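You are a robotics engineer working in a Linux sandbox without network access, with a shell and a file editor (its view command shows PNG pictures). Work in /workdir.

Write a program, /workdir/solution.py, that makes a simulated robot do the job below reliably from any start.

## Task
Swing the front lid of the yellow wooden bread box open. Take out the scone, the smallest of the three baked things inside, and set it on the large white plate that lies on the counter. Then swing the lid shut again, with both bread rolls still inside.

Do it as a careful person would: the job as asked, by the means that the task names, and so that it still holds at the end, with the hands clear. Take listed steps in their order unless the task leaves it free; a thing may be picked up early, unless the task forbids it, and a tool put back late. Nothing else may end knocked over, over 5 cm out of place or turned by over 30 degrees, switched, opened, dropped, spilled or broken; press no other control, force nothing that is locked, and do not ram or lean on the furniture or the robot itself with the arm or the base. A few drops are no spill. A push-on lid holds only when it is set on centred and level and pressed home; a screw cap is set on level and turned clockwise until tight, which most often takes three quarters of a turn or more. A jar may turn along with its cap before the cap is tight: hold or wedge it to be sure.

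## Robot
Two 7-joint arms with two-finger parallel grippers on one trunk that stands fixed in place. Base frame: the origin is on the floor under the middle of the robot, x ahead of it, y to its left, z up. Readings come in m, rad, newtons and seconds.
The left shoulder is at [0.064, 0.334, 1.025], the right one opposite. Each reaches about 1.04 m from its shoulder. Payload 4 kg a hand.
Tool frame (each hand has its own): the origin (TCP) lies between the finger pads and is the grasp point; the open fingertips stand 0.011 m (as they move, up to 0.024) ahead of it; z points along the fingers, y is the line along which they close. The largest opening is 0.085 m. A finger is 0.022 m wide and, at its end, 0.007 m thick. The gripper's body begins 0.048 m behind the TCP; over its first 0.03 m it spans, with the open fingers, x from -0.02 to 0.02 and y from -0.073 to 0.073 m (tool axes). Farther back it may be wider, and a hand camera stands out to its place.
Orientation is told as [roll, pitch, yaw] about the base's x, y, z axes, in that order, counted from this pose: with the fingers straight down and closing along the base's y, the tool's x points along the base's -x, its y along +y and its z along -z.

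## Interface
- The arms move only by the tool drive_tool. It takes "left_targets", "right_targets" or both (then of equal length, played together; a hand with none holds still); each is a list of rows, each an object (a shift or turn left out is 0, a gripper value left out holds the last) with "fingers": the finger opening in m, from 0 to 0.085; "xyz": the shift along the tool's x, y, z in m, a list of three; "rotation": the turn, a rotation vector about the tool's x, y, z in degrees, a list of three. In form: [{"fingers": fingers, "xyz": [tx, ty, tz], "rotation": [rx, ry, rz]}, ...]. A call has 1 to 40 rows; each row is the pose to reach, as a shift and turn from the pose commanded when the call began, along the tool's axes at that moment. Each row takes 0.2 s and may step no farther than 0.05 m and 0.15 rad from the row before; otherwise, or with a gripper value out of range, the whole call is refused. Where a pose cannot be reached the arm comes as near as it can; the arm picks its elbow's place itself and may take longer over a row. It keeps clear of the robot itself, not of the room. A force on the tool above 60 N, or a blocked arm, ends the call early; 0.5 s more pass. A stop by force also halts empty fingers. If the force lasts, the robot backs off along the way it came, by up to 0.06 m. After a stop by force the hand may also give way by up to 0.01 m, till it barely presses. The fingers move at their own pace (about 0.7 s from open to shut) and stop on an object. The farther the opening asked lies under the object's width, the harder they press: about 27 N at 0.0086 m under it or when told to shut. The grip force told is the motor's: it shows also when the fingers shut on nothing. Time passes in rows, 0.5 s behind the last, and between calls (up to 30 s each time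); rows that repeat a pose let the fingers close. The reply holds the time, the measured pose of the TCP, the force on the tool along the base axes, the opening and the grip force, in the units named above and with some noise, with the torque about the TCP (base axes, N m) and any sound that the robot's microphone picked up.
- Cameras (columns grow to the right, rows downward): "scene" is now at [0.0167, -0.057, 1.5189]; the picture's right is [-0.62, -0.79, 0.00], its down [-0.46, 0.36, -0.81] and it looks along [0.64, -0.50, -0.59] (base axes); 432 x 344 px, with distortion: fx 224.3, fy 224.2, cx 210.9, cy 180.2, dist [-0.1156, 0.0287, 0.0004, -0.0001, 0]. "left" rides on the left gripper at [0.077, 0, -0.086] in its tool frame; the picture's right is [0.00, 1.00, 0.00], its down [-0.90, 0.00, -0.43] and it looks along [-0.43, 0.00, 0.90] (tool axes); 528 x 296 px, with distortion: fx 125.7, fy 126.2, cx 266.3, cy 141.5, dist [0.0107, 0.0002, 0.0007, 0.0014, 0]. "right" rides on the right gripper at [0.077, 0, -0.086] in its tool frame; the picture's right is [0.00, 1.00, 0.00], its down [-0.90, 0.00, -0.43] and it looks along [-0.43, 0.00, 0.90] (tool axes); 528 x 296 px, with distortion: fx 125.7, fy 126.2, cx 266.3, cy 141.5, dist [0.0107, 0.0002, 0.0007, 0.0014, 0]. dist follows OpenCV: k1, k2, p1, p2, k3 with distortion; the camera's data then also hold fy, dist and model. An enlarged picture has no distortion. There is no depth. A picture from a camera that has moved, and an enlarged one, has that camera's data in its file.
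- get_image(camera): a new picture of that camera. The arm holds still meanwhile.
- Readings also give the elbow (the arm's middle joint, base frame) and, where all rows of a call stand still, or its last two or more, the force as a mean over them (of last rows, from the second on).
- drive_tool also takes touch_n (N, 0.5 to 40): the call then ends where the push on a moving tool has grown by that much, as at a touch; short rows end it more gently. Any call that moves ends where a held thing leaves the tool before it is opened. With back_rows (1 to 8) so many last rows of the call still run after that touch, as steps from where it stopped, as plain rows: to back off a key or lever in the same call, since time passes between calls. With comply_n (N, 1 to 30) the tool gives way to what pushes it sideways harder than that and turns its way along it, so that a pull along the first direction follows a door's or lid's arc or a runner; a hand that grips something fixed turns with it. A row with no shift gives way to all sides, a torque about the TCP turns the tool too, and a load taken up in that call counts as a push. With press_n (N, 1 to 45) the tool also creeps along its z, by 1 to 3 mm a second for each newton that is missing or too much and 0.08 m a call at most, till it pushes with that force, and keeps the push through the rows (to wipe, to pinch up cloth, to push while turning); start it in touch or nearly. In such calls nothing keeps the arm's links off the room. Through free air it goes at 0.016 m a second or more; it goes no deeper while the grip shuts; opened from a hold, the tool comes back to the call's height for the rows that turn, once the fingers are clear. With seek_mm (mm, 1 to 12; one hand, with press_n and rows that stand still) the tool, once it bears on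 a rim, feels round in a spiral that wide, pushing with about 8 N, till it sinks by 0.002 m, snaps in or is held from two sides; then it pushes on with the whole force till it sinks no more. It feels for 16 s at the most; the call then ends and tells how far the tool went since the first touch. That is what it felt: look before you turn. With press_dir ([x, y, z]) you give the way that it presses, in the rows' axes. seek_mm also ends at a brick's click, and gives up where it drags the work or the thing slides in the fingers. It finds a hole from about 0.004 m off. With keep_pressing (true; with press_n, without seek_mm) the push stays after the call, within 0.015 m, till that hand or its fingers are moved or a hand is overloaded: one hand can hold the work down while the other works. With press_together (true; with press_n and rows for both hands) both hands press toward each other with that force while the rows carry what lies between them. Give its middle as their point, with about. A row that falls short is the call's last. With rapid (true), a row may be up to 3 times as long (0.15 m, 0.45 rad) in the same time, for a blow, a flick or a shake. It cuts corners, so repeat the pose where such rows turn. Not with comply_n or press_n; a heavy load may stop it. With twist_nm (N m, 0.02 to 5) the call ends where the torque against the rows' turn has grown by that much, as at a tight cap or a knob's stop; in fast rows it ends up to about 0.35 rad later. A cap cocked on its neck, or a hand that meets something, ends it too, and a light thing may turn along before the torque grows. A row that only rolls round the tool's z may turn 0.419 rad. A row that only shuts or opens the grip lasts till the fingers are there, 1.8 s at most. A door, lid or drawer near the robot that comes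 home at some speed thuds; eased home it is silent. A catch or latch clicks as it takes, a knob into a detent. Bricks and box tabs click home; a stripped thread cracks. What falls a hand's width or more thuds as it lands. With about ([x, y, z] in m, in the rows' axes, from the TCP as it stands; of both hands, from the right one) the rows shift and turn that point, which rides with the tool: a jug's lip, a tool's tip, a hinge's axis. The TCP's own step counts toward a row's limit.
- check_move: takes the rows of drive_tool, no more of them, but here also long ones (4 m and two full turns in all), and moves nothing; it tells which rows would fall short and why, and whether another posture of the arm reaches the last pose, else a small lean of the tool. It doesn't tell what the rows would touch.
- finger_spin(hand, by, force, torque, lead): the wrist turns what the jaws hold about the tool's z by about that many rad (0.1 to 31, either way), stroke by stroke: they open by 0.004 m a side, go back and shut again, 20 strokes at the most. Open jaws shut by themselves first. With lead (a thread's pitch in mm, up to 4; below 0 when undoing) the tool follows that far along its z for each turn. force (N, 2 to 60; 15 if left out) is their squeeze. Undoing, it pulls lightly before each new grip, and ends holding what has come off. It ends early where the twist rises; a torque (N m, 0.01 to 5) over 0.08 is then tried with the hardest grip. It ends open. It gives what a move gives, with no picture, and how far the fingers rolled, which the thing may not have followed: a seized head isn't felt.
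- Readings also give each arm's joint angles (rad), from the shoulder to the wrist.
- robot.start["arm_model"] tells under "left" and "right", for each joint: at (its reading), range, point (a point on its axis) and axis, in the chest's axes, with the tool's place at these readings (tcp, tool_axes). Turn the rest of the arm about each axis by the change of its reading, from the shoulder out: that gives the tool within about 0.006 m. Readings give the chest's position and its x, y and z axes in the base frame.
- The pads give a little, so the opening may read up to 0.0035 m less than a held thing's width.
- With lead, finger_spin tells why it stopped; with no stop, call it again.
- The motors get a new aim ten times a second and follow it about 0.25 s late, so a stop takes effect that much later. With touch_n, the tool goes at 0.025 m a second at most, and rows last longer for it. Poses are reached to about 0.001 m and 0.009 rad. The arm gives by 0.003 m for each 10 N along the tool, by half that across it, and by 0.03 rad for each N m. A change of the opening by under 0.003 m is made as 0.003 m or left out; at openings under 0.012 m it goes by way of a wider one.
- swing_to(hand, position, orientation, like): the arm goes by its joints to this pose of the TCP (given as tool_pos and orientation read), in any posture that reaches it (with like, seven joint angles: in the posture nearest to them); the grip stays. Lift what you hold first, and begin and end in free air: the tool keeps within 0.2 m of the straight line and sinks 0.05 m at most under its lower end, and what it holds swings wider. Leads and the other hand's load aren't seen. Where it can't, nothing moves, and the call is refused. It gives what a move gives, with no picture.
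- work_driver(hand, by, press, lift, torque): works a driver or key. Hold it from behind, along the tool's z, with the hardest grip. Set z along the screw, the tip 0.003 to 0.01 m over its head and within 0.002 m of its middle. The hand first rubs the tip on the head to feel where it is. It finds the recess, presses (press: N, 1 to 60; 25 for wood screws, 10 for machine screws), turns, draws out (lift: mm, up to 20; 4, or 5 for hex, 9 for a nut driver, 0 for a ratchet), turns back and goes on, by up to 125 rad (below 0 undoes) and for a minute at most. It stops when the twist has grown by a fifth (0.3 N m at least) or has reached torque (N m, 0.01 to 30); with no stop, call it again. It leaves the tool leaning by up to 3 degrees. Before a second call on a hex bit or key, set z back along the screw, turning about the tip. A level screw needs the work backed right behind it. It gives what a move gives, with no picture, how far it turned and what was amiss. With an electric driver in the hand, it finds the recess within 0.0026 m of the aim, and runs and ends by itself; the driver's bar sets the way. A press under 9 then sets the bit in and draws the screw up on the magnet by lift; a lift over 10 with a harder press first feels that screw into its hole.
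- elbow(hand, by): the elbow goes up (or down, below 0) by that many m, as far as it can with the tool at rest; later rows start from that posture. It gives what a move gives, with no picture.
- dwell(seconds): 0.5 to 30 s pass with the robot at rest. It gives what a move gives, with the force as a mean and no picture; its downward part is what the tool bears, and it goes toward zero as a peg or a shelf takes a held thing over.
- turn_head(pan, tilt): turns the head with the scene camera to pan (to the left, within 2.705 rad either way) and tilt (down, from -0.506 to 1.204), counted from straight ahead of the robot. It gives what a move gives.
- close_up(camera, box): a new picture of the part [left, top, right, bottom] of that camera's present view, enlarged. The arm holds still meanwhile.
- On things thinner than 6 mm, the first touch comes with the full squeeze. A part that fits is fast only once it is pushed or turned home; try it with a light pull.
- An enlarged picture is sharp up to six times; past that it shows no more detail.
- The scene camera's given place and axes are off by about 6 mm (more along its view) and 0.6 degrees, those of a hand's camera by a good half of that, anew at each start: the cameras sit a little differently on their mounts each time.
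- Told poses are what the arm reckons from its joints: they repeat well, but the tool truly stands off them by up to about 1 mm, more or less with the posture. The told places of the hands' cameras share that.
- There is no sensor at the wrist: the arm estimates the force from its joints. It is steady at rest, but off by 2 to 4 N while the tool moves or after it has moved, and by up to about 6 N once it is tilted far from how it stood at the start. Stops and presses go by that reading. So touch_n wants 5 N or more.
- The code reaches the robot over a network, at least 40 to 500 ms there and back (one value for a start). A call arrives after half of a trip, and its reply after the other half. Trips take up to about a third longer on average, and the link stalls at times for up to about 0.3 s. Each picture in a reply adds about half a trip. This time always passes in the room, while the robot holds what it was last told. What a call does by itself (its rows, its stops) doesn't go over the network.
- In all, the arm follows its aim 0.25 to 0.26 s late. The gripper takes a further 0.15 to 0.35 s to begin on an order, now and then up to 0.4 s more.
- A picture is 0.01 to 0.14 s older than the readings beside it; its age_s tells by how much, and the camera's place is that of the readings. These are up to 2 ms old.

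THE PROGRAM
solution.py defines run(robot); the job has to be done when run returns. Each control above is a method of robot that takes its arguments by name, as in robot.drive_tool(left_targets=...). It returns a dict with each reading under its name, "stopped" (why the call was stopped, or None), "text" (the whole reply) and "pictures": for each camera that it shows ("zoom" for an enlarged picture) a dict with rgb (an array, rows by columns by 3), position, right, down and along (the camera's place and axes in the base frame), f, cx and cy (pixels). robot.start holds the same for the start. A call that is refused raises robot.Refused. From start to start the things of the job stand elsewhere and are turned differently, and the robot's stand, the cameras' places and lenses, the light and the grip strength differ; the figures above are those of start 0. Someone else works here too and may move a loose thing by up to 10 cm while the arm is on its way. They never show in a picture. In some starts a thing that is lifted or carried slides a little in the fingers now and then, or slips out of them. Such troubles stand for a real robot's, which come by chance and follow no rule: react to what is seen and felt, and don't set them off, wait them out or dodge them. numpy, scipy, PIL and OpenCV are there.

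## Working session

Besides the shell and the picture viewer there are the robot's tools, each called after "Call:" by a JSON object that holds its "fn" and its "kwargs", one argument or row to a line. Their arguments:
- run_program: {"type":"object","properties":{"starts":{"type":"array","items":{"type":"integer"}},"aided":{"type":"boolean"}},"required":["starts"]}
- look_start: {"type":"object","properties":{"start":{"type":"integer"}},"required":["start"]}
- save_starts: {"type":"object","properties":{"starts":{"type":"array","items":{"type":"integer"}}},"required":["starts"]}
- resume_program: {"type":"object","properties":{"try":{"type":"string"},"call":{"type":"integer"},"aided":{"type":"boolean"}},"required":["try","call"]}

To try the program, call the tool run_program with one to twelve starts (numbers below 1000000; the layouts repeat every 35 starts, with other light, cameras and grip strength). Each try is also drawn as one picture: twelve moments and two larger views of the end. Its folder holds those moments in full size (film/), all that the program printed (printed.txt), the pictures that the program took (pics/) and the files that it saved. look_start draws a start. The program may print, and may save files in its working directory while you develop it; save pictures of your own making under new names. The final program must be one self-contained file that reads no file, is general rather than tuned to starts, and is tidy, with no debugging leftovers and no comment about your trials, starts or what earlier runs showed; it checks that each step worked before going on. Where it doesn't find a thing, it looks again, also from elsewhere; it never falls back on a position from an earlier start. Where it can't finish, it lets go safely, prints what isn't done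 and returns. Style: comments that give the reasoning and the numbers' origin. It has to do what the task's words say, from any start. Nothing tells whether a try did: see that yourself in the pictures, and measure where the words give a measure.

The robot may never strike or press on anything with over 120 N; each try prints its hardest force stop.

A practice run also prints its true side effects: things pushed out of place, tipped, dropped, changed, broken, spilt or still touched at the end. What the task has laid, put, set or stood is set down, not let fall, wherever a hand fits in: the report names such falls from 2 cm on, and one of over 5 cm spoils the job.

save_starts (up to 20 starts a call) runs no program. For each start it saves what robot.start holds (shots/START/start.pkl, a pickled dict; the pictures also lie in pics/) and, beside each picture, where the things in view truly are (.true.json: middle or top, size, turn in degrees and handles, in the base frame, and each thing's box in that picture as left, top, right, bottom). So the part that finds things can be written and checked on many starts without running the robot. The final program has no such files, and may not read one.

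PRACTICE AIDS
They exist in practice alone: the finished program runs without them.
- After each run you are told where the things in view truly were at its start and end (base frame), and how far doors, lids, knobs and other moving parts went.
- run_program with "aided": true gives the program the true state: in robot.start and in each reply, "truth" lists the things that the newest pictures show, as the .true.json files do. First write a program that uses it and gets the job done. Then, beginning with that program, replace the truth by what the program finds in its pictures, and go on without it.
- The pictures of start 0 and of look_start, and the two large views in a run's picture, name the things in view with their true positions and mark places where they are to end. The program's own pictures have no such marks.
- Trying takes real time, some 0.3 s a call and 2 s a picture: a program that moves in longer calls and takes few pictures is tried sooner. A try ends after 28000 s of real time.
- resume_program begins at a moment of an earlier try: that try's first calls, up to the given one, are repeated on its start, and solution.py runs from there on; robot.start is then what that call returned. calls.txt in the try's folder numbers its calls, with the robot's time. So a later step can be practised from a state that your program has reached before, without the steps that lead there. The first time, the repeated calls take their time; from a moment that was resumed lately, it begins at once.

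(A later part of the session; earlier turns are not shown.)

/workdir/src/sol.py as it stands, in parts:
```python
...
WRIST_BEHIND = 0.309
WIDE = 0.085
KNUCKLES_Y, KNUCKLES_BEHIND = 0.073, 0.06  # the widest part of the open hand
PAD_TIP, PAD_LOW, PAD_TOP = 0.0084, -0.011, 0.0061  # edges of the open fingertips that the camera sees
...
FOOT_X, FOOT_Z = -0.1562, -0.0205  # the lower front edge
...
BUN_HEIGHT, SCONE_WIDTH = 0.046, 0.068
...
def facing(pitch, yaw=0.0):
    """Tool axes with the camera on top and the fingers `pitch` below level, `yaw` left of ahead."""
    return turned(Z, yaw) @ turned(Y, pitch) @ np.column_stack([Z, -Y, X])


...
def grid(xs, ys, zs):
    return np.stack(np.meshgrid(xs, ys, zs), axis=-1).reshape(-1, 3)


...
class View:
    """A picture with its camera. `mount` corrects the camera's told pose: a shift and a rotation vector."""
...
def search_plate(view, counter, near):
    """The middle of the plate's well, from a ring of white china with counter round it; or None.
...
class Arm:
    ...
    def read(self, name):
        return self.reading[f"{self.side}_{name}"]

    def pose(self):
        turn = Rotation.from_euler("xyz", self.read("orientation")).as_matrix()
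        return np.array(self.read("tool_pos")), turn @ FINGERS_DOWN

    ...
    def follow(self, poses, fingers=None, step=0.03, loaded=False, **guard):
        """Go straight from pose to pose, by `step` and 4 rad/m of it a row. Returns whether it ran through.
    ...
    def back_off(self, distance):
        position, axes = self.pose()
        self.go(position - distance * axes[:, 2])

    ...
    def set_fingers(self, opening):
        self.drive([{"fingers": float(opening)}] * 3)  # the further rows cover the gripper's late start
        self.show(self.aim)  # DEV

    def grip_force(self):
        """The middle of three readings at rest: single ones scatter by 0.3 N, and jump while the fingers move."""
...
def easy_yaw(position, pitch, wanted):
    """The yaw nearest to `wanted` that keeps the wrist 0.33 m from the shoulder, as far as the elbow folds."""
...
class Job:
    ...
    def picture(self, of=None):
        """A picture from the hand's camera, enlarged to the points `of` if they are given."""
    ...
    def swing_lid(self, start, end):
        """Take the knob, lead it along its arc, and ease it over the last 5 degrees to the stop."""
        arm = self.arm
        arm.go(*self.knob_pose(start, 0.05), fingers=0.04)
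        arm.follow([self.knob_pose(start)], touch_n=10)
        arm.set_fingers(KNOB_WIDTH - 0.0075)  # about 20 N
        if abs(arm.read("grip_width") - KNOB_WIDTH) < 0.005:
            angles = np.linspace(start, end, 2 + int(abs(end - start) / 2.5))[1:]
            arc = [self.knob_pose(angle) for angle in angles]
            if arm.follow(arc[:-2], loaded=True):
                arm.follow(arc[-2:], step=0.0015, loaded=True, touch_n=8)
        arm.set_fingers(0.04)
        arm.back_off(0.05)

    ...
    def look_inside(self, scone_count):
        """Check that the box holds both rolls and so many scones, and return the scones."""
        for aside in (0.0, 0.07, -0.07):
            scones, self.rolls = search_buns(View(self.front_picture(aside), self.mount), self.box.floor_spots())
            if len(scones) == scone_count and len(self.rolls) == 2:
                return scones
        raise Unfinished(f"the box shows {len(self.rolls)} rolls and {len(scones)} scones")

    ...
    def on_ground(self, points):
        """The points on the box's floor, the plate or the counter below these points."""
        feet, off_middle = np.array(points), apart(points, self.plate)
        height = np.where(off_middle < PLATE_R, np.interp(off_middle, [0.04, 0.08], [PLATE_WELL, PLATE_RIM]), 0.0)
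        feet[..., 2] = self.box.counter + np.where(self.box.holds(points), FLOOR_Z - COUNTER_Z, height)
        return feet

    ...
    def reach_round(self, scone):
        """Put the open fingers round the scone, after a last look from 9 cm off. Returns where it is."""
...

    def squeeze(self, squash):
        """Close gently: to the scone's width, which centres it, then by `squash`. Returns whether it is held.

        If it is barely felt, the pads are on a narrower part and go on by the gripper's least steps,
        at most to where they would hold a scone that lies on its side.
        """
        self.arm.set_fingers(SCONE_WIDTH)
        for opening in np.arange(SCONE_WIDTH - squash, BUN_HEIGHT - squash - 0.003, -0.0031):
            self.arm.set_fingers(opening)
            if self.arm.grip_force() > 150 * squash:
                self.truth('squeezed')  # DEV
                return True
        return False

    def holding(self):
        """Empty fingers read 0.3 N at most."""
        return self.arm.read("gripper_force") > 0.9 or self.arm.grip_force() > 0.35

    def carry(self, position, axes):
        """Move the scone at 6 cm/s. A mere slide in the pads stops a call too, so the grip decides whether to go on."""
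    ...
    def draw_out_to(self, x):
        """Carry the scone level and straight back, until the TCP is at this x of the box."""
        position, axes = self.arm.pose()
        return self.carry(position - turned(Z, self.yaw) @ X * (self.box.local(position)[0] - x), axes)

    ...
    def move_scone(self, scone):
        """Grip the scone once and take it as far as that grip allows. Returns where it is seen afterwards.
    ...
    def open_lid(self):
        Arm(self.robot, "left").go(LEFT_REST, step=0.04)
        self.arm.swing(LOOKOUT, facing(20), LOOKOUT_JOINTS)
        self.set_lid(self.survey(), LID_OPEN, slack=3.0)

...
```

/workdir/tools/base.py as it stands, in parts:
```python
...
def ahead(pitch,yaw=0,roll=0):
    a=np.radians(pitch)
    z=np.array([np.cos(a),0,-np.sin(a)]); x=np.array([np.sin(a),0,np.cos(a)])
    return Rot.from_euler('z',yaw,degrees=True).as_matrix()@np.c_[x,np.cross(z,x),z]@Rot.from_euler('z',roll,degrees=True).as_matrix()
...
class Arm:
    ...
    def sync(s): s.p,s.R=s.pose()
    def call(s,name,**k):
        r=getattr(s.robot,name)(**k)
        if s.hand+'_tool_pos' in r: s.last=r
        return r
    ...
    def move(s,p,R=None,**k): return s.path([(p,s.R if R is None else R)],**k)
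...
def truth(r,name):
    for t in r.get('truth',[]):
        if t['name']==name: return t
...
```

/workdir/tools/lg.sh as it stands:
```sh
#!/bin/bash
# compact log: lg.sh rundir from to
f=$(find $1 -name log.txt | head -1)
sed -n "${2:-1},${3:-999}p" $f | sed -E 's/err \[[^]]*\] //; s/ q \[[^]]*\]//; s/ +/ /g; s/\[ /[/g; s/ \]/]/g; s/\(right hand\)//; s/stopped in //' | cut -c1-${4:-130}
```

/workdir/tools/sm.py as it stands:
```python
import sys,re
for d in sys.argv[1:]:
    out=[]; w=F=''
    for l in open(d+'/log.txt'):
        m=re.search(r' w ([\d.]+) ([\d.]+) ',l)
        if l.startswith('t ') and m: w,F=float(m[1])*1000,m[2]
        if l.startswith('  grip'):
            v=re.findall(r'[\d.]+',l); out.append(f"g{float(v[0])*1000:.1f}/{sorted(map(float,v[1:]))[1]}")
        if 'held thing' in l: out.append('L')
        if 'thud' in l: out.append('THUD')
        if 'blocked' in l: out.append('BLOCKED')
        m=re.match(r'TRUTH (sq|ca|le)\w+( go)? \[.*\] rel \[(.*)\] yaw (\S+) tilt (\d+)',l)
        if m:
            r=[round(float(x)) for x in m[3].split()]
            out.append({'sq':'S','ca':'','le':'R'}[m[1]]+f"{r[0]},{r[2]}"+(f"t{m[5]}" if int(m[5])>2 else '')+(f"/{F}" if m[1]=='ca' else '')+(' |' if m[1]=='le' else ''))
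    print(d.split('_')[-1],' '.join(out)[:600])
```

```bash
cd /workdir; python tools/sm.py runs/031_start*; tools/lg.sh runs/031_start16 22 62 150
```

```text
start13 g59.2/3.9 S11,-10 11,-9/3.8 R11,-9 | g58.3/3.7 S2,-4 3,-6t4/1.8 3,-5t4/2.5 0,-11t10/2.3 R-2,-6t4 |
start15 g61.2/2.2 S9,-12 13,-11/2.0 R13,-11 | L g58.9/2.3 S4,-6 4,-6/1.8 4,-5/2.6 3,-6t8/2.5 R1,-6 | THUD
start16 L g61.1/0.9 L g57.3/1.6 S14,-10 22,-10/1.4 R22,-10 | L g58.0/0.8 L g55.2/1.7 S-1,-5 -1,-5/2.1 -1,-5/1.8 -2,-5t7/1.5 R-3,-5 |
start17 L g60.8/1.9 S9,-11 11,-11/2.6 R11,-11 | g58.2/2.5 S0,-6 L 1,-7t3/1.7 0,-7t3/2.0 0,-8t8/1.7 R-1,-6 |
start18 L g60.1/2.7 S11,-10 11,-11/2.2 R11,-11 | g57.2/4.3 S1,-6 2,-6/4.0 1,-6/3.5 0,-6t7/3.7 0,-6t8/3.7 R0,-6t4 |
start19 g59.2/3.2 S10,-12 10,-11/3.5 R10,-11 | g58.4/3.4 S3,-6 L 4,-8t5/2.0 4,-9t5/2.2 4,-8t9/2.3 3,-9t9/2.0 R2,-7t5 |
start20 g61.2/2.2 S10,-13 L 18,-11/1.3 R18,-11 | g58.8/2.9 S1,-7 1,-6/1.8 1,-8/1.8 -1,-8t7/1.9 R-2,-7 |
start21 g61.2/2.2 S9,-13 13,-13/2.1 R13,-13 | g58.3/2.2 S0,-7 0,-6/2.4 0,-6/1.9 -1,-6t8/1.2 R-2,-7 |
start5 g59.2/3.5 S10,-12 13,-12/3.5 R13,-12 | g58.8/2.6 S1,-8 1,-7/2.4 2,-9/2.9 1,-8t7/2.3 R0,-8 |
start7 g60.7/1.8 S8,-13 12,-13/1.4 R12,-13 | g58.5/2.1 S-1,-8 0,-7/1.8 0,-7/1.9 -2,-7t7/1.8 R-3,-8 |
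t 46.2 [0.8772 -0.1545 0.989] F [-2.9, -0.2, 3.2] w 0.0853 0.1 
 scone 0.04 [0.9662 -0.1415 0.9291] 0.84
TRUTH see [0.97, -0.14, 0.954] rel [92.8 14.5 -35.] yaw -90.0 tilt 0 [-3.8 -1.5]
t 51.8 [0.9637 -0.142 0.9643] F [-3.3, 0.2, 2.2] w 0.0853 0.1 
t 53.7 [0.9635 -0.1421 0.9656] F [-2.3, 0.4, 2.7] w 0.0685 0.3 
t 56.0 [0.9637 -0.1415 0.9642] F [-2.6, -0.2, 1.9] w 0.0635 8.8 row 3 : the held thing left the tool 
 grip 0.0611 [0.7, 0.9, 1.0]
t 62.3 [0.9638 -0.1417 0.9638] F [-1.9, 0.0, 2.3] w 0.058 2.6 row 3 : the held thing left the tool 
 grip 0.0573 [1.7, 1.3, 1.6]
TRUTH squeezed [0.978, -0.141, 0.954] rel [14.3 0.8 -10.2] yaw -90.0 tilt 0 
t 68.8 [0.8904 -0.1526 0.9638] F [-0.6, -1.3, 3.9] w 0.0573 1.4 
TRUTH carry [0.912, -0.15, 0.954] rel [21.6 2.6 -9.8] yaw -77.0 tilt 1 
TRUTH let go [0.912, -0.15, 0.954] rel [21.6 2.6 -9.8] yaw -77.0 tilt 1 
t 72.0 [0.8907 -0.1525 0.964] F [-0.2, -1.1, 3.5] w 0.0849 0.1 
t 73.5 [0.8045 -0.1667 0.9879] F [-0.2, 0.7, 2.1] w 0.0849 0.1 
 scone 0.04 [0.9104 -0.1536 0.9291] 0.92
TRUTH see [0.912, -0.15, 0.954] rel [107.5 16.7 -33.9] yaw -76.0 tilt 0 [-1.6 -3.6]
t 76.2 [0.8353 -0.1537 0.9992] F [-0.3, -1.6, 2.3] w 0.0849 0.0 
 scone 0.04 [0.9124 -0.1546 0.9291] 0.69
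TRUTH see [0.912, -0.15, 0.954] rel [76.7 3.7 -45.2] yaw -76.0 tilt 0 [0.4 -4.6]
t 81.8 [0.9167 -0.1539 0.9592] F [-1.1, -0.6, 4.0] w 0.0849 0.1 
t 83.7 [0.917 -0.1536 0.9593] F [-1.6, 0.1, 2.8] w 0.0679 0.2 
t 86.0 [0.9166 -0.1538 0.9597] F [-2.3, -0.6, 2.2] w 0.058 0.2 row 3 : the held thing left the tool 
 grip 0.058 [0.8, 1.1, 0.6]
t 92.1 [0.9162 -0.1545 0.9588] F [-1.0, 1.5, 2.9] w 0.0555 3.7 row 3 : the held thing left the tool 
 grip 0.0552 [1.7, 1.6, 1.7]
TRUTH squeezed [0.915, -0.155, 0.954] rel [-1.2 -0.5 -5.] yaw -79.0 tilt 0 
t 98.0 [0.9163 -0.1539 0.976] F [1.0, 0.2, 0.3] w 0.0549 2.1 
TRUTH carry [0.915, -0.155, 0.971] rel [-1.3 -1.1 -5.] yaw -79.0 tilt 1 
t 101.4 [0.7689 -0.1544 0.9762] F [-1.6, -0.3, 1.6] w 0.0549 1.8 
TRUTH carry [0.768, -0.155, 0.971] rel [-0.9 -0.6 -5.2] yaw -79.0 tilt 1 
t 106.3 [0.6351 -0.3739 0.9762] F [-1.2, 1.4, 0.4] w 0.0549 1.5 
TRUTH carry [0.633, -0.375, 0.971] rel [-2.1 -1.1 -5.2] yaw -79.0 tilt 7 
plate 0.6391 -0.3743 0.62
t 110.1 [0.635 -0.3746 0.9443] F [-2.1, -0.7, 3.7] w 0.0552 2.3 
TRUTH let go [0.632, -0.375, 0.939] rel [-3. -0.4 -5.3] yaw -80.0 tilt 1 
t 112.7 [0.635 -0.3749 0.9443] F [-1.9, -1.1, 2.5] w 0.0849 0.1 
t 114.3 [0.5587 -0.374 0.9927] F [-0.5, 0.8, 1.8] w 0.0849 0.1 
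plate 0.6382 -0.3746 0.9
 scone 0.04 [0.6341 -0.3749 0.9141] 0.82
TRUTH see [0.632, -0.375, 0.939] rel [73.3 -1. -53.7] yaw -80.0 tilt 0 [2.1 0.1]
```

```bash
cd /workdir && ls runs/028_start7/pics | grep right.png | tr '\n' ' '; python - <<'EOF'
import glob,cv2,numpy as np
fs=sorted(glob.glob('runs/028_start7/pics/*_right.png'))
print(len(fs))
EOF
ls runs/021_start0/pics | tr '\n' ' '; cat runs/021_start0/solution.py | tail -15
```

```text
055_right.png 061_right.png 063_right.png 066_right.png 068_right.png 073_right.png 079_right.png 081_right.png 083_right.png 085_right.png 089_right.png 095_right.png 097_right.png 099_right.png 102_right.png 105_right.png 111_right.png 113_right.png 116_right.png 118_right.png 121_right.png 127_right.png 129_right.png 131_right.png 134_right.png 137_right.png 143_right.png 145_right.png 147_right.png 149_right.png 153_right.png 159_right.png 161_right.png 163_right.png 165_right.png 169_right.png 174_right.png 176_right.png 178_right.png 181_right.png 184_right.png 190_right.png 192_right.png 194_right.png 196_right.png 199_right.png 205_right.png 207_right.png 209_right.png 211_right.png 215_right.png 220_right.png 223_right.png 225_right.png 228_right.png 55
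057_zoom.json 057_zoom.png 059_zoom.json 059_zoom.png 061_zoom.json 061_zoom.png 064_zoom.json 064_zoom.png 066_zoom.json 066_zoom.png 068_zoom.json 068_zoom.png 071_zoom.json 071_zoom.png 073_zoom.json 073_zoom.png 075_zoom.json 075_zoom.png 078_zoom.json 078_zoom.png         R=ahead(28+a*0.25)
        return k-back*R[:,2],R
    A.path([pose(0,0.04),pose(0)],fingers=0.04,step=0.02)
    A.move(*pose(0),fingers=0.01,hold=3); A.show('grip')
    A.path([pose(a) for a in np.arange(2.5,50.1,2.5)]); A.show('opened')
    A.move(A.p,fingers=0.04,hold=2)
    A.move(*pose(50,0.07))
    return knob
def run(robot):
    robot.close_up(camera='right',box=[206,140,326,250])
    for w in [0.066,0.0629,0.0598,0.0567,0.0536,0.0505,0.047,0.043]:
        r=robot.drive_tool(right_targets=[{'fingers':float(w)}]*3)
        print(w,r['right_grip_width'],r['right_gripper_force'],r['stopped'],truth(robot.close_up(camera='right',box=[206,140,326,250]),'scone'))
    robot.drive_tool(right_targets=[{'fingers':0.085}]*3)
    robot.close_up(camera='right',box=[206,140,326,250])
```

```bash
cd /workdir && python - <<'EOF'
import cv2,numpy as np
fs=['runs/021_start0/pics/%03d_zoom.png'%k for k in (57,59,64,68,73,75,78)]
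ims=[(255*(cv2.imread(f)/255.)**0.5).astype(np.uint8) for f in fs]
ims=[cv2.resize(i,(330,300)) for i in ims]+[np.zeros((300,330,3),np.uint8)]
cv2.imwrite('/tmp/t.png',np.vstack([np.hstack(ims[:4]),np.hstack(ims[4:])]))
EOF
```

```text
(no output)
```

View /tmp/t.png

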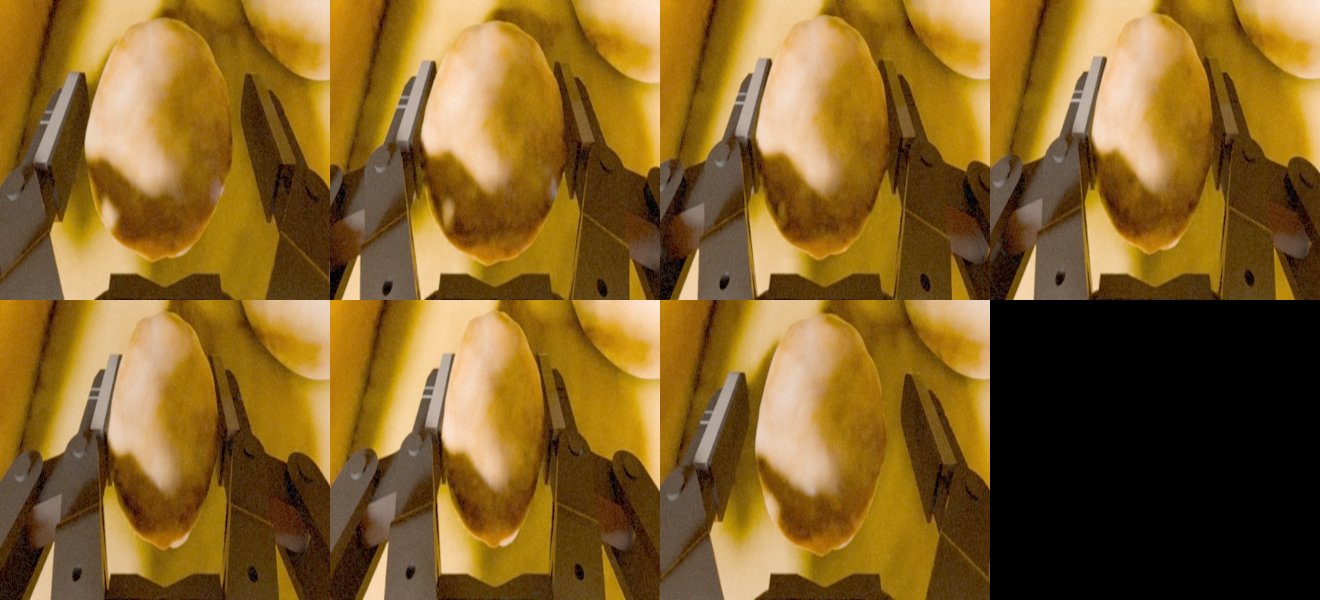

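```bash
cd /workdir && sed -n 20,27p runs/031_start16/calls.txt; cat > tools/e25.py <<'EOF'
def run(robot):
    A=Arm(robot); R=A.R.copy(); p0=A.p.copy()
    def go(rows,**k):
        t=A.last['time_s']; r=A.call('drive_tool',right_targets=rows,**k)
        return f"{r['time_s']-t:.1f}s {r['right_grip_width']*1000:.1f}/{r['right_gripper_force']}{' L' if r['stopped'] else ''}"
    def rest(n=2):
        o=[]
        for _ in range(n):
            r=A.call('dwell',seconds=0.5); o.append(f"{r['right_grip_width']*1000:.1f}/{r['right_gripper_force']}")
        return ' '.join(o)
    def f(w,z=0): return {'fingers':w/1000,'xyz':[0,0,z/1000]}
    def wig(ws): return [f(w,0.3*((i+1)%2)) for i,w in enumerate(ws)]
    S={
     'ramp':lambda:[go([f(69)]*2),go([f(66),f(63),f(60),f(60),f(60)])],
     'rampwig':lambda:[go([f(69)]*2),go(wig([66,63,60,60,60,60]))],
     'slowwig':lambda:[go([f(69)]*2),go(wig([66]*4+[63]*4+[60]*4))],
     'finewig':lambda:[go([f(69)]*2),go(wig(list(np.arange(68.5,59.9,-0.5))+[60]*2))],
     'steps':lambda:[go([f(w)]*3) for w in (69,66,63,60)],
    }
    for rep in range(3):
      for name,s in S.items():
        out=s(); out.append(rest())
        A.call('drive_tool',right_targets=[f(85)]*2)
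        t=truth(robot.close_up(camera='right',box=[206,140,326,250]),'scone')
        print(name,' | '.join(out),t['centre'][0],t['size'])
        A.sync(); A.move(np.array([min(t['centre'][0]-0.007,0.965),p0[1],p0[2]]),R)
EOF
cat tools/base.py tools/e25.py > solution.py
```

```text
20 46.2 s drive_tool
21 46.6 s close_up
22 47.2 s get_image
23 51.8 s drive_tool
24 53.7 s drive_tool
25 56.0 s drive_tool
26 57.3 s dwell
27 58.7 s dwell
```

Call:
{"fn": "resume_program", "kwargs": {
  "try": "031_start16",
  "call": 23,
  "aided": true
}}

```text
start 16: the program ran to its end; ended at 225 s after 111 calls; force stops 0; side effects: none; picture: runs/032_start16/film.png
truly, at the start (base frame, m): bread box lid middle [0.878, -0.25, 1.016], turned to -0.0 degrees (shut 0.0, open 50.0); supper plate middle [0.64, -0.374, 0.921], turned 74.0 degrees; front right burner grate middle [0.61, 0.232, 0.932], turned -90.0 degrees; front right burner knob middle [0.442, 0.17, 0.838], turned to 0.0 degrees (shut 0.0, open 200.0); back right burner knob middle [0.442, 0.248, 0.838], turned to 0.0 degrees (shut 0.0, open 200.0)
truly, at the end (base frame, m): bread box lid middle [0.979, -0.25, 1.068], turned to 49.5 degrees (shut 0.0, open 50.0); scone middle [0.991, -0.14, 0.954], turned -93.0 degrees; supper plate middle [0.64, -0.374, 0.921], turned 74.0 degrees; bread box middle [0.95, -0.25, 1.001], turned -90.0 degrees; bread roll middle [0.97, -0.251, 0.953]; butter dish middle [0.99, -0.117, 1.095], turned -86.0 degrees; butter dish cover middle [0.99, -0.117, 1.131], turned -86.0 degrees; creamer middle [0.985, -0.215, 1.131], turned -90.0 degrees; bread roll middle [0.97, -0.36, 0.953]; toothpick jar middle [1.0, -0.28, 1.134], turned -90.0 degrees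; fire extinguisher middle [1.032, -0.009, 1.148], turned -90.0 degrees; honey bottle middle [0.99, -0.37, 1.163], turned -90.0 degrees; extinguisher lever middle [1.032, -0.023, 1.277], turned to -0.0 degrees (shut 0.0, open 14.0); back right burner grate middle [0.835, 0.232, 0.932], turned -90.0 degrees; front right burner grate middle [0.61, 0.232, 0.932], turned -90.0 degrees; oven dial middle [0.968, 0.247, 1.113], turned to 0.0 degrees (shut 0.0, open 300.0)
truly, parts that move: bread box lid turns from 0 (shut) to 50 (open) degrees: -0 at the start, -0 to 49.7 on the way, 49.5 at the end; front right burner knob turns from 0 (shut) to 200 (open) degrees: 0 at the start, 0 to 0 on the way, 0 at the end; back right burner knob turns from 0 (shut) to 200 (open) degrees: 0 at the start, 0 to 0 on the way, 0 at the end; left toaster lever slides from 0 (shut) to 66 (open) mm: -0 at the start, -0 to -0 on the way, -0 at the end; toast shade dial turns from 0 (shut) to 240 (open) degrees: 0 at the start, 0 to 0 on the way, 0 at the end; corner chest top drawer slides from 0 (shut) to 400 (open) mm: 0 at the start, 0 to 0 on the way, 0 at the end; right cancel key slides from 0 (shut) to 3 (open) mm: -0 at the start, -0 to -0 on the way, -0 at the end; right toaster lever slides from 0 (shut) to 66 (open) mm: -0 at the start, -0 to -0 on the way, -0 at the end
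ramp 1.7s 69.1/0.1 | 2.4s 61.1/1.6 L | 61.1/0.8 61.1/1.4 0.973 [0.069, 0.068, 0.048]
rampwig 1.8s 69.1/0.1 | 2.3s 60.8/1.0 | 60.8/1.1 60.8/0.7 0.974 [0.069, 0.068, 0.048]
slowwig 1.8s 69.1/0.0 | 3.5s 59.5/2.3 | 59.5/1.7 59.5/1.7 0.974 [0.069, 0.068, 0.048]
finewig 1.7s 69.1/0.1 | 6.0s 60.8/2.3 | 61.1/5.8 60.1/1.6 0.977 [0.069, 0.068, 0.048]
steps 1.9s 69.1/0.0 | 1.5s 66.3/0.3 | 1.5s 62.3/1.1 | 1.8s 60.1/1.7 | 60.1/1.6 60.1/1.9 0.978 [0.069, 0.068, 0.048]
ramp 1.7s 68.8/0.0 | 1.9s 58.3/2.2 | 58.3/1.8 58.3/2.3 0.979 [0.069, 0.068, 0.048]
rampwig 1.7s 69.1/0.0 | 2.3s 58.3/1.7 | 58.3/2.2 58.3/1.8 0.98 [0.069, 0.068, 0.048]
slowwig 1.9s 69.1/0.0 | 3.3s 59.5/2.1 | 59.5/1.2 59.5/1.5 0.981 [0.069, 0.068, 0.048]
finewig 1.7s 69.1/0.0 | 5.3s 60.8/2.9 | 60.8/1.2 60.8/1.0 0.983 [0.069, 0.068, 0.048]
steps 1.9s 69.1/0.0 | 1.5s 66.3/0.0 | 1.5s 62.3/1.1 | 1.9s 60.1/1.3 | 60.1/2.0 60.1/0.7 0.984 [0.069, 0.068, 0.048]
ramp 1.7s 69.1/0.0 | 2.1s 61.1/1.9 L | 60.8/1.3 60.8/0.8 0.986 [0.069, 0.068, 0.048]
rampwig 1.7s 68.8/0.1 | 2.2s 58.9/1.5 | 58.9/1.1 58.9/0.8 0.988 [0.069, 0.068, 0.048]
slowwig 1.7s 69.1/0.0 | 3.2s 59.5/0.8 | 59.5/0.7 59.5/1.0 0.989 [0.069, 0.068, 0.048]
finewig 1.6s 69.1/0.1 | 5.3s 59.2/0.6 | 59.2/1.4 59.2/1.2 0.99 [0.069, 0.068, 0.048]
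steps 2.1s 69.1/0.0 | 1.5s 66.3/0.1 | 1.5s 63.2/0.1 | 1.5s 58.9/2.2 | 58.3/1.6 58.3/1.4 0.991 [0.069, 0.068, 0.048]
```

```bash
cd /workdir && cat > tools/e26.py <<'EOF'
import os
def run(robot):
    A=Arm(robot); R=A.R.copy(); p0=A.p.copy()
    def go(rows,**k):
        t=A.last['time_s']; r=A.call('drive_tool',right_targets=rows,**k)
        return f"{r['time_s']-t:.1f}s {r['right_grip_width']*1000:.1f}/{r['right_gripper_force']}{' L' if r['stopped'] else ''}"
    def rest(n=2):
        o=[]
        for _ in range(n):
            r=A.call('dwell',seconds=0.5); o.append(f"{r['right_grip_width']*1000:.1f}/{r['right_gripper_force']}")
        return ' '.join(o)
    def f(w,z=0): return {'fingers':w/1000,'xyz':[0,0,z/1000]}
    def wig(ws): return [f(w,0.3*((i+1)%2)) for i,w in enumerate(ws)]
    def T(): return np.array(truth(robot.close_up(camera='right',box=[206,140,326,250]),'scone')['centre'])
    if p0[0]>0.94:
        for w in (69,66,63,60): go([f(w)]*3)
        A.sync(); A.move(p0-0.09*np.array([R[0,2],R[1,2],0]),R,step=0.012); go([f(85)]*2); A.sync()
        R=ahead(26); A.move(T()+[0,0,0.007],R); print('base at',T(),A.last['time_s'])
    S={
     'direct':lambda:[go([f(68)]*2),go([f(57.5)]*3)][1:],
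     'from85':lambda:[go([f(57.5)]*3)],
     'slowwig':lambda:[go([f(69.5)]*2),go(wig([66.5]*4+[63.5]*4+[60.5]*4+[57.5]*4))][1:],
     'steps':lambda:[go([f(w)]*3) for w in (69.5,66.5,63.5,60.5,57.5)][2:],
    }
    for rep in range(10):
        out=S[NAME](); out.append(rest())
        A.call('drive_tool',right_targets=[f(85)]*2)
        c=T(); print(' | '.join(out))
        A.sync(); A.move(c+[0,0,0.007],R)
EOF
(cat tools/base.py; echo "NAME='steps'"; cat tools/e26.py) > solution.py
```

```text
(no output)
```

Call:
{"fn": "resume_program", "kwargs": {
  "try": "031_start16",
  "call": 23,
  "aided": true
}}

```text
start 16: the program ran to its end; ended at 213 s after 109 calls; force stops 0; side effects: none; picture: runs/033_start16/film.png
truly, at the start (base frame, m): bread box lid middle [0.878, -0.25, 1.016], turned to -0.0 degrees (shut 0.0, open 50.0); supper plate middle [0.64, -0.374, 0.921], turned 74.0 degrees; front right burner grate middle [0.61, 0.232, 0.932], turned -90.0 degrees; front right burner knob middle [0.442, 0.17, 0.838], turned to 0.0 degrees (shut 0.0, open 200.0); back right burner knob middle [0.442, 0.248, 0.838], turned to 0.0 degrees (shut 0.0, open 200.0)
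truly, at the end (base frame, m): bread box lid middle [0.979, -0.25, 1.068], turned to 49.6 degrees (shut 0.0, open 50.0); scone middle [0.927, -0.15, 0.954], turned -79.0 degrees; supper plate middle [0.64, -0.374, 0.921], turned 74.0 degrees; bread roll middle [0.97, -0.251, 0.953]; bread box middle [0.949, -0.25, 1.001], turned -90.0 degrees; butter dish middle [0.99, -0.117, 1.095], turned -86.0 degrees; butter dish cover middle [0.99, -0.117, 1.131], turned -86.0 degrees; creamer middle [0.985, -0.215, 1.131], turned -90.0 degrees; bread roll middle [0.97, -0.36, 0.953]; toothpick jar middle [1.0, -0.28, 1.134], turned -90.0 degrees; fire extinguisher middle [1.032, -0.009, 1.148], turned -90.0 degrees; honey bottle middle [0.99, -0.37, 1.163], turned -90.0 degrees; extinguisher lever middle [1.032, -0.023, 1.277], turned to -0.0 degrees (shut 0.0, open 14.0); back right burner grate middle [0.835, 0.232, 0.932], turned -90.0 degrees; corner chest top drawer middle [0.685, -0.399, 0.752], slid to 0.0 (shut 0.0, open 0.4); left toaster lever middle [0.886, -0.546, 1.046], slid to -0.0 (shut 0.0, open 0.066)
truly, parts that move: bread box lid turns from 0 (shut) to 50 (open) degrees: -0 at the start, -0 to 49.7 on the way, 49.6 at the end; front right burner knob turns from 0 (shut) to 200 (open) degrees: 0 at the start, 0 to 0 on the way, 0 at the end; back right burner knob turns from 0 (shut) to 200 (open) degrees: 0 at the start, 0 to 0 on the way, 0 at the end; extinguisher lever turns from 0 (shut) to 14 (open) degrees: -0 at the start, -0 to -0 on the way, -0 at the end; oven dial turns from 0 (shut) to 300 (open) degrees: 0 at the start, 0 to 0 on the way, 0 at the end; corner chest top drawer slides from 0 (shut) to 400 (open) mm: 0 at the start, 0 to 0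 on the way, 0 at the end; left toaster lever slides from 0 (shut) to 66 (open) mm: -0 at the start, -0 to -0 on the way, -0 at the end
base at [ 0.914 -0.151  0.954] 65.2
1.9s 62.9/0.9 | 1.9s 60.5/1.2 | 1.8s 57.7/2.8 | 57.7/3.3 57.7/2.9
1.5s 63.5/0.8 | 1.9s 60.5/1.8 | 2.1s 58.0/1.8 L | 58.0/0.6 58.0/1.7
1.5s 63.5/0.4 | 1.7s 60.1/0.8 | 1.9s 57.7/1.4 | 57.7/1.8 57.7/1.7
1.4s 63.5/0.5 | 1.9s 60.1/0.6 | 1.9s 57.7/1.6 | 57.7/1.9 57.7/0.9
1.5s 63.5/0.1 | 1.7s 60.1/0.8 | 1.9s 57.7/1.7 | 57.7/1.8 57.7/1.5
1.5s 63.5/0.6 | 1.7s 60.1/1.7 | 1.7s 57.7/2.2 | 57.7/1.3 57.7/1.4
1.5s 63.5/0.5 | 1.9s 60.1/1.0 | 1.8s 57.7/0.7 | 57.7/1.9 57.7/2.0
1.5s 63.2/0.3 | 1.5s 60.5/1.6 | 2.0s 62.9/10.9 L | 58.3/1.2 58.3/0.9
1.5s 63.2/0.3 | 1.5s 60.8/0.6 | 1.9s 57.7/2.1 | 57.7/1.9 57.7/2.0
1.5s 64.5/0.4 | 1.5s 60.1/1.2 | 1.9s 57.7/1.8 | 57.7/2.1 57.7/2.0
```

```bash
cd /workdir && grep -n " 6[3-7]\.[0-9] s" runs/033_start16/calls.txt; sed -i "s/^     'from85'.*/     'fastwig':lambda:[go([f(69.5)]*2),go(wig([66.5]*2+[63.5]*2+[60.5]*2+[57.5]*2))][1:],/" tools/e26.py; (cat tools/base.py; echo "NAME='slowwig'"; cat tools/e26.py | sed 's/range(10)/range(14)/') > solution.py
```

```text
31:31 65.2 s drive_tool
32:32 65.6 s close_up
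```

Call:
{"fn": "resume_program", "kwargs": {
  "try": "033_start16",
  "call": 32,
  "aided": true
}}

```text
start 16: the program ran to its end; ended at 237 s after 98 calls; force stops 0; side effects: none; picture: runs/034_start16/film.png
truly, at the start (base frame, m): bread box lid middle [0.878, -0.25, 1.016], turned to -0.0 degrees (shut 0.0, open 50.0); supper plate middle [0.64, -0.374, 0.921], turned 74.0 degrees; front right burner grate middle [0.61, 0.232, 0.932], turned -90.0 degrees; front right burner knob middle [0.442, 0.17, 0.838], turned to 0.0 degrees (shut 0.0, open 200.0); back right burner knob middle [0.442, 0.248, 0.838], turned to 0.0 degrees (shut 0.0, open 200.0)
truly, at the end (base frame, m): bread box lid middle [0.979, -0.25, 1.068], turned to 49.6 degrees (shut 0.0, open 50.0); scone middle [0.936, -0.152, 0.954], turned -78.0 degrees; supper plate middle [0.64, -0.374, 0.921], turned 74.0 degrees; bread roll middle [0.97, -0.251, 0.953]; bread box middle [0.949, -0.25, 1.001], turned -90.0 degrees; butter dish middle [0.99, -0.117, 1.095], turned -86.0 degrees; butter dish cover middle [0.99, -0.117, 1.131], turned -86.0 degrees; creamer middle [0.985, -0.215, 1.131], turned -90.0 degrees; bread roll middle [0.97, -0.36, 0.953]; toothpick jar middle [1.0, -0.28, 1.134], turned -90.0 degrees; fire extinguisher middle [1.032, -0.009, 1.148], turned -90.0 degrees; honey bottle middle [0.99, -0.37, 1.163], turned -90.0 degrees; extinguisher lever middle [1.032, -0.023, 1.277], turned to -0.0 degrees (shut 0.0, open 14.0); back right burner grate middle [0.835, 0.232, 0.932], turned -90.0 degrees; left toaster lever middle [0.886, -0.546, 1.046], slid to -0.0 (shut 0.0, open 0.066); corner chest top drawer middle [0.685, -0.399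, 0.752], slid to 0.0 (shut 0.0, open 0.4)
truly, parts that move: bread box lid turns from 0 (shut) to 50 (open) degrees: -0 at the start, -0 to 49.7 on the way, 49.6 at the end; front right burner knob turns from 0 (shut) to 200 (open) degrees: 0 at the start, 0 to 0 on the way, 0 at the end; back right burner knob turns from 0 (shut) to 200 (open) degrees: 0 at the start, 0 to 0 on the way, 0 at the end; extinguisher lever turns from 0 (shut) to 14 (open) degrees: -0 at the start, -0 to -0 on the way, -0 at the end; oven dial turns from 0 (shut) to 300 (open) degrees: 0 at the start, 0 to 0 on the way, 0 at the end; corner chest top drawer slides from 0 (shut) to 400 (open) mm: 0 at the start, 0 to 0 on the way, 0 at the end; left toaster lever slides from 0 (shut) to 66 (open) mm: -0 at the start, -0 to -0 on the way, -0 at the end
5.3s 57.7/3.2 | 57.7/2.9 57.7/2.8
4.3s 58.0/2.8 | 58.0/3.3 58.0/2.4
4.7s 58.3/1.9 | 58.3/2.1 58.3/1.5
2.8s 60.1/0.9 L | 60.1/1.8 60.1/1.2
2.9s 59.5/0.8 L | 59.5/1.6 59.5/1.2
4.9s 57.7/3.5 L | 58.3/1.2 58.3/1.1
4.5s 58.3/1.0 L | 58.3/1.0 58.3/1.1
4.3s 58.3/0.3 L | 58.3/1.7 58.3/1.9
4.4s 56.7/2.3 | 56.7/2.1 56.7/1.5
4.5s 58.3/1.3 L | 58.3/1.1 58.3/1.4
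4.5s 58.0/1.0 L | 58.0/1.1 58.0/1.0
4.1s 57.3/1.2 | 57.3/1.0 57.3/1.7
4.1s 57.3/1.2 | 57.3/1.8 57.3/1.7
4.2s 58.0/7.0 L | 57.7/0.9 57.7/1.3
```

```bash
cd /workdir && python - <<'EOF'
s=open('src/sol.py').read()
a=s.index('    def squeeze(self, squash):'); b=s.index('    def holding(self):')
s=s[:a]+'''    def squeeze(self, squash):
        """Close on the scone by `squash`, and return whether it is held.

        The scone yields late, so a long stroke of the fingers would strike it with far more than the
        final squeeze: they go by their least steps. If it is barely felt at the end, the pads are on a
        narrower part and go on, at most to where they would hold a scone that lies on its side.
        """
        goal = SCONE_WIDTH - squash
        for steps_left in range(4, -8, -1):
            self.arm.set_fingers(goal + steps_left * FINGER_STEP)
            if steps_left <= 0 and self.arm.grip_force() > 1.1:
                self.truth('squeezed')  # DEV
                return True
        return False

'''+s[b:]
s=s.replace("WIDE = 0.085\n","WIDE, FINGER_STEP = 0.085, 0.0031  # the largest opening, and just over its least change\n")
open('src/sol.py','w').write(s)
EOF
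grep -n -B3 -A2 thud runs/031_start15/log.txt | sed -E 's/ q \[[^]]*\]//; s/ +/ /g' | cut -c1-220
```

```text
66-t 89.0 [ 0.8792 -0.3006 1.0719] err [-0.3 -0.4 -0.1] F [4.8, -1.2, -0.8] w 0.0403 0.0 
67-t 90.8 [ 0.8791 -0.3006 1.0729] err [-0.4 -0.4 0.9] F [3.6, -1.7, -0.9] w 0.0176 17.6 
68-t 95.2 [ 0.8113 -0.3004 0.9689] err [-0.4 -0. 0.1] F [4.8, 0.7, -1.0] w 0.0176 17.3 
69:t 97.8 [ 0.8101 -0.3006 0.959 ] err [ 0.1 -0.2 3.6] F [3.6, 1.5, 1.6] w 0.0176 17.7 ['heard: thud']
70-t 99.8 [ 0.8101 -0.3006 0.959 ] err [ 0.1 -0.2 3.6] F [3.4, -1.6, -2.2] w 0.04 0.1 
71-t 100.8 [ 0.7697 -0.3016 0.9849] err [ 0.2 -0.6 -3.2] F [4.2, -0.2, -0.6] w 0.04 0.0 
```

```bash
cd /workdir && python - <<'EOF'
s=open('src/sol.py').read()
s=s.replace("arm.follow(arc[-2:], step=0.0015,","arm.follow(arc[-2:], step=0.001,")
open('src/sol.py','w').write(s)
EOF
cat > tools/collect.py <<'EOF'


import pickle
def collect(robot):
    """practice only: lay the scone on its side at several places and record pictures"""
    job = Job(robot); arm = job.arm; data = []
    job.open_lid()
    scone, = job.look_inside(1)
    job.plate = search_plate(View(robot.start["pictures"]["scene"]), job.box.counter, None)
    scone = job.move_scone(scone)
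    scone = job.reach_round(scone); job.squeeze(0.0105)
    job.hang = arm.pose()[0][2] - scone[2]
    p, R = arm.pose(); p[2] += 0.03
    job.carry(p, R); job.draw_out_to(FOOT_X - 0.08)
    rng = np.random.default_rng(int(abs(job.plate[1]) * 1e5))
    def T():
        for _ in range(2):
            for t in robot.get_image(camera='right')['truth'] + robot.get_image(camera='scene')['truth']:
                if t['name'] == 'scone': return t
    def shots(c):
        foot = job.on_ground(np.array(c))
        for yaw, pitch, back in ((0, 33, 0.09), (-35, 33, 0.09), (30, 33, 0.1), (0, 60, 0.1), (0, 25, 0.2)):
            yaw = easy_yaw(foot, pitch, yaw); R = facing(pitch, yaw)
            arm.follow([(foot + [0, 0, 0.031] - back * R[:, 2], R)])
            near = foot + rng.normal(0, 0.008, 3) * [1, 1, 0]; half = 0.04 + SCONE_WIDTH / 2
            pic = job.picture(near + grid([-half, half], [-half, half], [0, 0.066]))
            data.append(dict(pic={k: v for k, v in pic.items()}, mount=job.mount, box=job.box.params, plate=job.plate, near=near, truth=T(), pitch=pitch, yaw=yaw, psi=psi))
    c = arm.pose()[0] - [0, 0, 0.007]; held_yaw = 0
    psi = 0
    places = [np.array([0.715, job.box.hinge[1] + 0.15, 0]), job.plate.copy(), job.plate + [0.0, 0.0, 0]]
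    for k, place in enumerate(places):
        turn = rng.uniform(-100, 100) if k else rng.uniform(-60, 60)
        ground = job.on_ground(place)
        arm.follow([(np.array([*place[:2], 0.99]), facing(60 if k == 0 else 90, held_yaw))], step=0.015)
        arm.follow([(np.array([*place[:2], 0.99]), facing(100 if k == 0 else 90, held_yaw + turn))], step=0.015)
        psi = psi + turn
        arm.follow([(ground + [0, 0, 0.036], arm.pose()[1])], step=0.005)
        arm.set_fingers(WIDE); arm.back_off(0.07)
        arm.follow([(arm.pose()[0], facing(80, 0))])
        t = T(); print(k, 'psi', round(psi), t)
        shots(t['centre'])
        if k < 2:
            c = np.array(T()['centre']); held_yaw = (psi + 90) % 180 - 90
            arm.follow([(c + [0, 0, 0.09], facing(70, 0)), (c + [0, 0, 0.08], facing(90, held_yaw)), (c + [0, 0, -0.003], facing(90, held_yaw))], step=0.02)
            job.squeeze(0.0105)
            arm.follow([(c + [0, 0, 0.05], facing(90, held_yaw))], step=0.015)
    pickle.dump(data, open('data.pkl', 'wb'))
def run(robot):
    np.set_printoptions(precision=4, suppress=True, linewidth=200)
    collect(robot)
EOF
cat src/sol.py tools/collect.py > solution.py
```

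```text
(no output)
```

Call:
{"fn": "run_program", "kwargs": {
  "starts": [16,21],
  "aided": true
}}

```text
start 16: the program crashed; ended at 121 s after 66 calls; force stops 0; side effects: biscuit broken; picture: runs/035_start16/film.png
truly, at the start (base frame, m): bread box lid middle [0.878, -0.25, 1.016], turned to -0.0 degrees (shut 0.0, open 50.0); supper plate middle [0.64, -0.374, 0.921], turned 74.0 degrees; front right burner grate middle [0.61, 0.232, 0.932], turned -90.0 degrees; front right burner knob middle [0.442, 0.17, 0.838], turned to 0.0 degrees (shut 0.0, open 200.0); back right burner knob middle [0.442, 0.248, 0.838], turned to 0.0 degrees (shut 0.0, open 200.0)
truly, at the end (base frame, m): bread box lid middle [0.979, -0.25, 1.068], turned to 49.6 degrees (shut 0.0, open 50.0); scone middle [0.672, -0.094, 0.934], turned -81.0 degrees; supper plate middle [0.64, -0.374, 0.921], turned 74.0 degrees; butter dish middle [0.99, -0.117, 1.095], turned -86.0 degrees; bread roll middle [0.97, -0.251, 0.953]; butter dish cover middle [0.99, -0.117, 1.131], turned -86.0 degrees; bread box middle [0.949, -0.25, 1.001], turned -90.0 degrees; front right burner grate middle [0.61, 0.232, 0.932], turned -90.0 degrees; fire extinguisher middle [1.032, -0.009, 1.148], turned -90.0 degrees; toothpick jar middle [1.0, -0.28, 1.134], turned -90.0 degrees; back right burner grate middle [0.835, 0.232, 0.932], turned -90.0 degrees; bread roll middle [0.97, -0.361, 0.953]; corner chest top drawer middle [0.685, -0.399, 0.752], slid to 0.0 (shut 0.0, open 0.4); honey bottle middle [0.99, -0.37, 1.163], turned -90.0 degrees; front right burner knob middle [0.442, 0.17, 0.838], turned to 0.0 degrees (shut 0.0, open 200.0); extinguisher lever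 middle [1.032, -0.023, 1.277], turned to -0.0 degrees (shut 0.0, open 14.0)
truly, parts that move: bread box lid turns from 0 (shut) to 50 (open) degrees: -0 at the start, -0 to 49.6 on the way, 49.6 at the end; front right burner knob turns from 0 (shut) to 200 (open) degrees: 0 at the start, 0 to 0 on the way, 0 at the end; back right burner knob turns from 0 (shut) to 200 (open) degrees: 0 at the start, 0 to 0 on the way, 0 at the end; left toaster lever slides from 0 (shut) to 66 (open) mm: -0 at the start, -0 to -0 on the way, -0 at the end; toast shade dial turns from 0 (shut) to 240 (open) degrees: 0 at the start, 0 to 0 on the way, 0 at the end; corner chest top drawer slides from 0 (shut) to 400 (open) mm: 0 at the start, 0 to 0 on the way, 0 at the end; right cancel key slides from 0 (shut) to 3 (open) mm: -0 at the start, -0 to -0 on the way, -0 at the end; left cancel key slides from 0 (shut) to 3 (open) mm: -0 at the start, -0 to -0 on the way, -0 at the end
Traceback (most recent call last):
  File "solution.py", line 912, in run
    collect(robot)
    ~~~~~~~^^^^^^^
  File "solution.py", line 900, in collect
    arm.set_fingers(WIDE); arm.back_off(0.07)
                           ~~~~~~~~~~~~^^^^^^
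  File "solution.py", line 475, in back_off
    self.go(position - distance * axes[:, 2])
    ~~~~~~~^^^^^^^^^^^^^^^^^^^^^^^^^^^^^^^^^^
  File "solution.py", line 471, in go
    raise Unfinished(f"the {self.side} hand could not get to {np.round(position, 2)}")
<run_path>.Unfinished: the right hand could not get to [ 0.71 -0.1   1.02]

start 21: the program crashed; ended at 102 s after 62 calls; force stops 0; side effects: none; picture: runs/035_start21/film.png
truly, at the start (base frame, m): bread box lid middle [0.878, -0.25, 1.016], turned to -0.0 degrees (shut 0.0, open 50.0); supper plate middle [0.652, -0.457, 0.921], turned -176.0 degrees; front right burner grate middle [0.61, 0.232, 0.932], turned -90.0 degrees; front right burner knob middle [0.442, 0.17, 0.838], turned to 0.0 degrees (shut 0.0, open 200.0); back right burner knob middle [0.442, 0.248, 0.838], turned to 0.0 degrees (shut 0.0, open 200.0); cabinet light switch middle [0.802, -0.23, 1.313], slid to 0.0 (shut 0.0, open 0.014)
truly, at the end (base frame, m): bread box lid middle [0.979, -0.25, 1.068], turned to 49.7 degrees (shut 0.0, open 50.0); scone middle [0.67, -0.076, 0.934], turned -107.0 degrees; supper plate middle [0.652, -0.457, 0.921], turned -176.0 degrees; butter dish middle [0.99, -0.117, 1.095], turned -86.0 degrees; bread roll middle [0.97, -0.251, 0.953]; butter dish cover middle [0.99, -0.117, 1.131], turned -86.0 degrees; bread box middle [0.949, -0.25, 1.001], turned -90.0 degrees; cabinet light switch middle [0.802, -0.23, 1.313], slid to 0.0 (shut 0.0, open 0.014); front right burner grate middle [0.61, 0.232, 0.932], turned -90.0 degrees; fire extinguisher middle [1.032, -0.009, 1.148], turned -90.0 degrees; toothpick jar middle [1.0, -0.28, 1.134], turned -90.0 degrees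; back right burner grate middle [0.835, 0.232, 0.932], turned -90.0 degrees; bread roll middle [0.97, -0.361, 0.953]; corner chest top drawer middle [0.685, -0.399, 0.752], slid to 0.0 (shut 0.0, open 0.4); extinguisher pin middle [1.017, -0.015, 1.269], slid to 0.0 (shut 0.0, open 0.026); honey bottle middle [0.99, -0.37, 1.163], turned -90.0 degrees
truly, parts that move: bread box lid turns from 0 (shut) to 50 (open) degrees: -0 at the start, -0 to 49.7 on the way, 49.7 at the end; front right burner knob turns from 0 (shut) to 200 (open) degrees: 0 at the start, 0 to 0 on the way, 0 at the end; back right burner knob turns from 0 (shut) to 200 (open) degrees: 0 at the start, 0 to 0 on the way, 0 at the end; cabinet light switch slides from 0 (shut) to 14 (open) mm: 0 at the start, 0 to 0 on the way, 0 at the end; left cancel key slides from 0 (shut) to 3 (open) mm: -0 at the start, -0 to -0 on the way, -0 at the end; left toaster lever slides from 0 (shut) to 66 (open) mm: -0 at the start, -0 to -0 on the way, -0 at the end; toast shade dial turns from 0 (shut) to 240 (open) degrees: 0 at the start, 0 to 0 on the way, 0 at the end; corner chest top drawer slides from 0 (shut) to 400 (open) mm: 0 at the start, 0 to 0 on the way, 0 at the end
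Traceback (most recent call last):
  File "solution.py", line 912, in run
    collect(robot)
    ~~~~~~~^^^^^^^
  File "solution.py", line 900, in collect
    arm.set_fingers(WIDE); arm.back_off(0.07)
                           ~~~~~~~~~~~~^^^^^^
  File "solution.py", line 475, in back_off
    self.go(position - distance * axes[:, 2])
    ~~~~~~~^^^^^^^^^^^^^^^^^^^^^^^^^^^^^^^^^^
  File "solution.py", line 471, in go
    raise Unfinished(f"the {self.side} hand could not get to {np.round(position, 2)}")
<run_path>.Unfinished: the right hand could not get to [ 0.71 -0.1   1.02]
```

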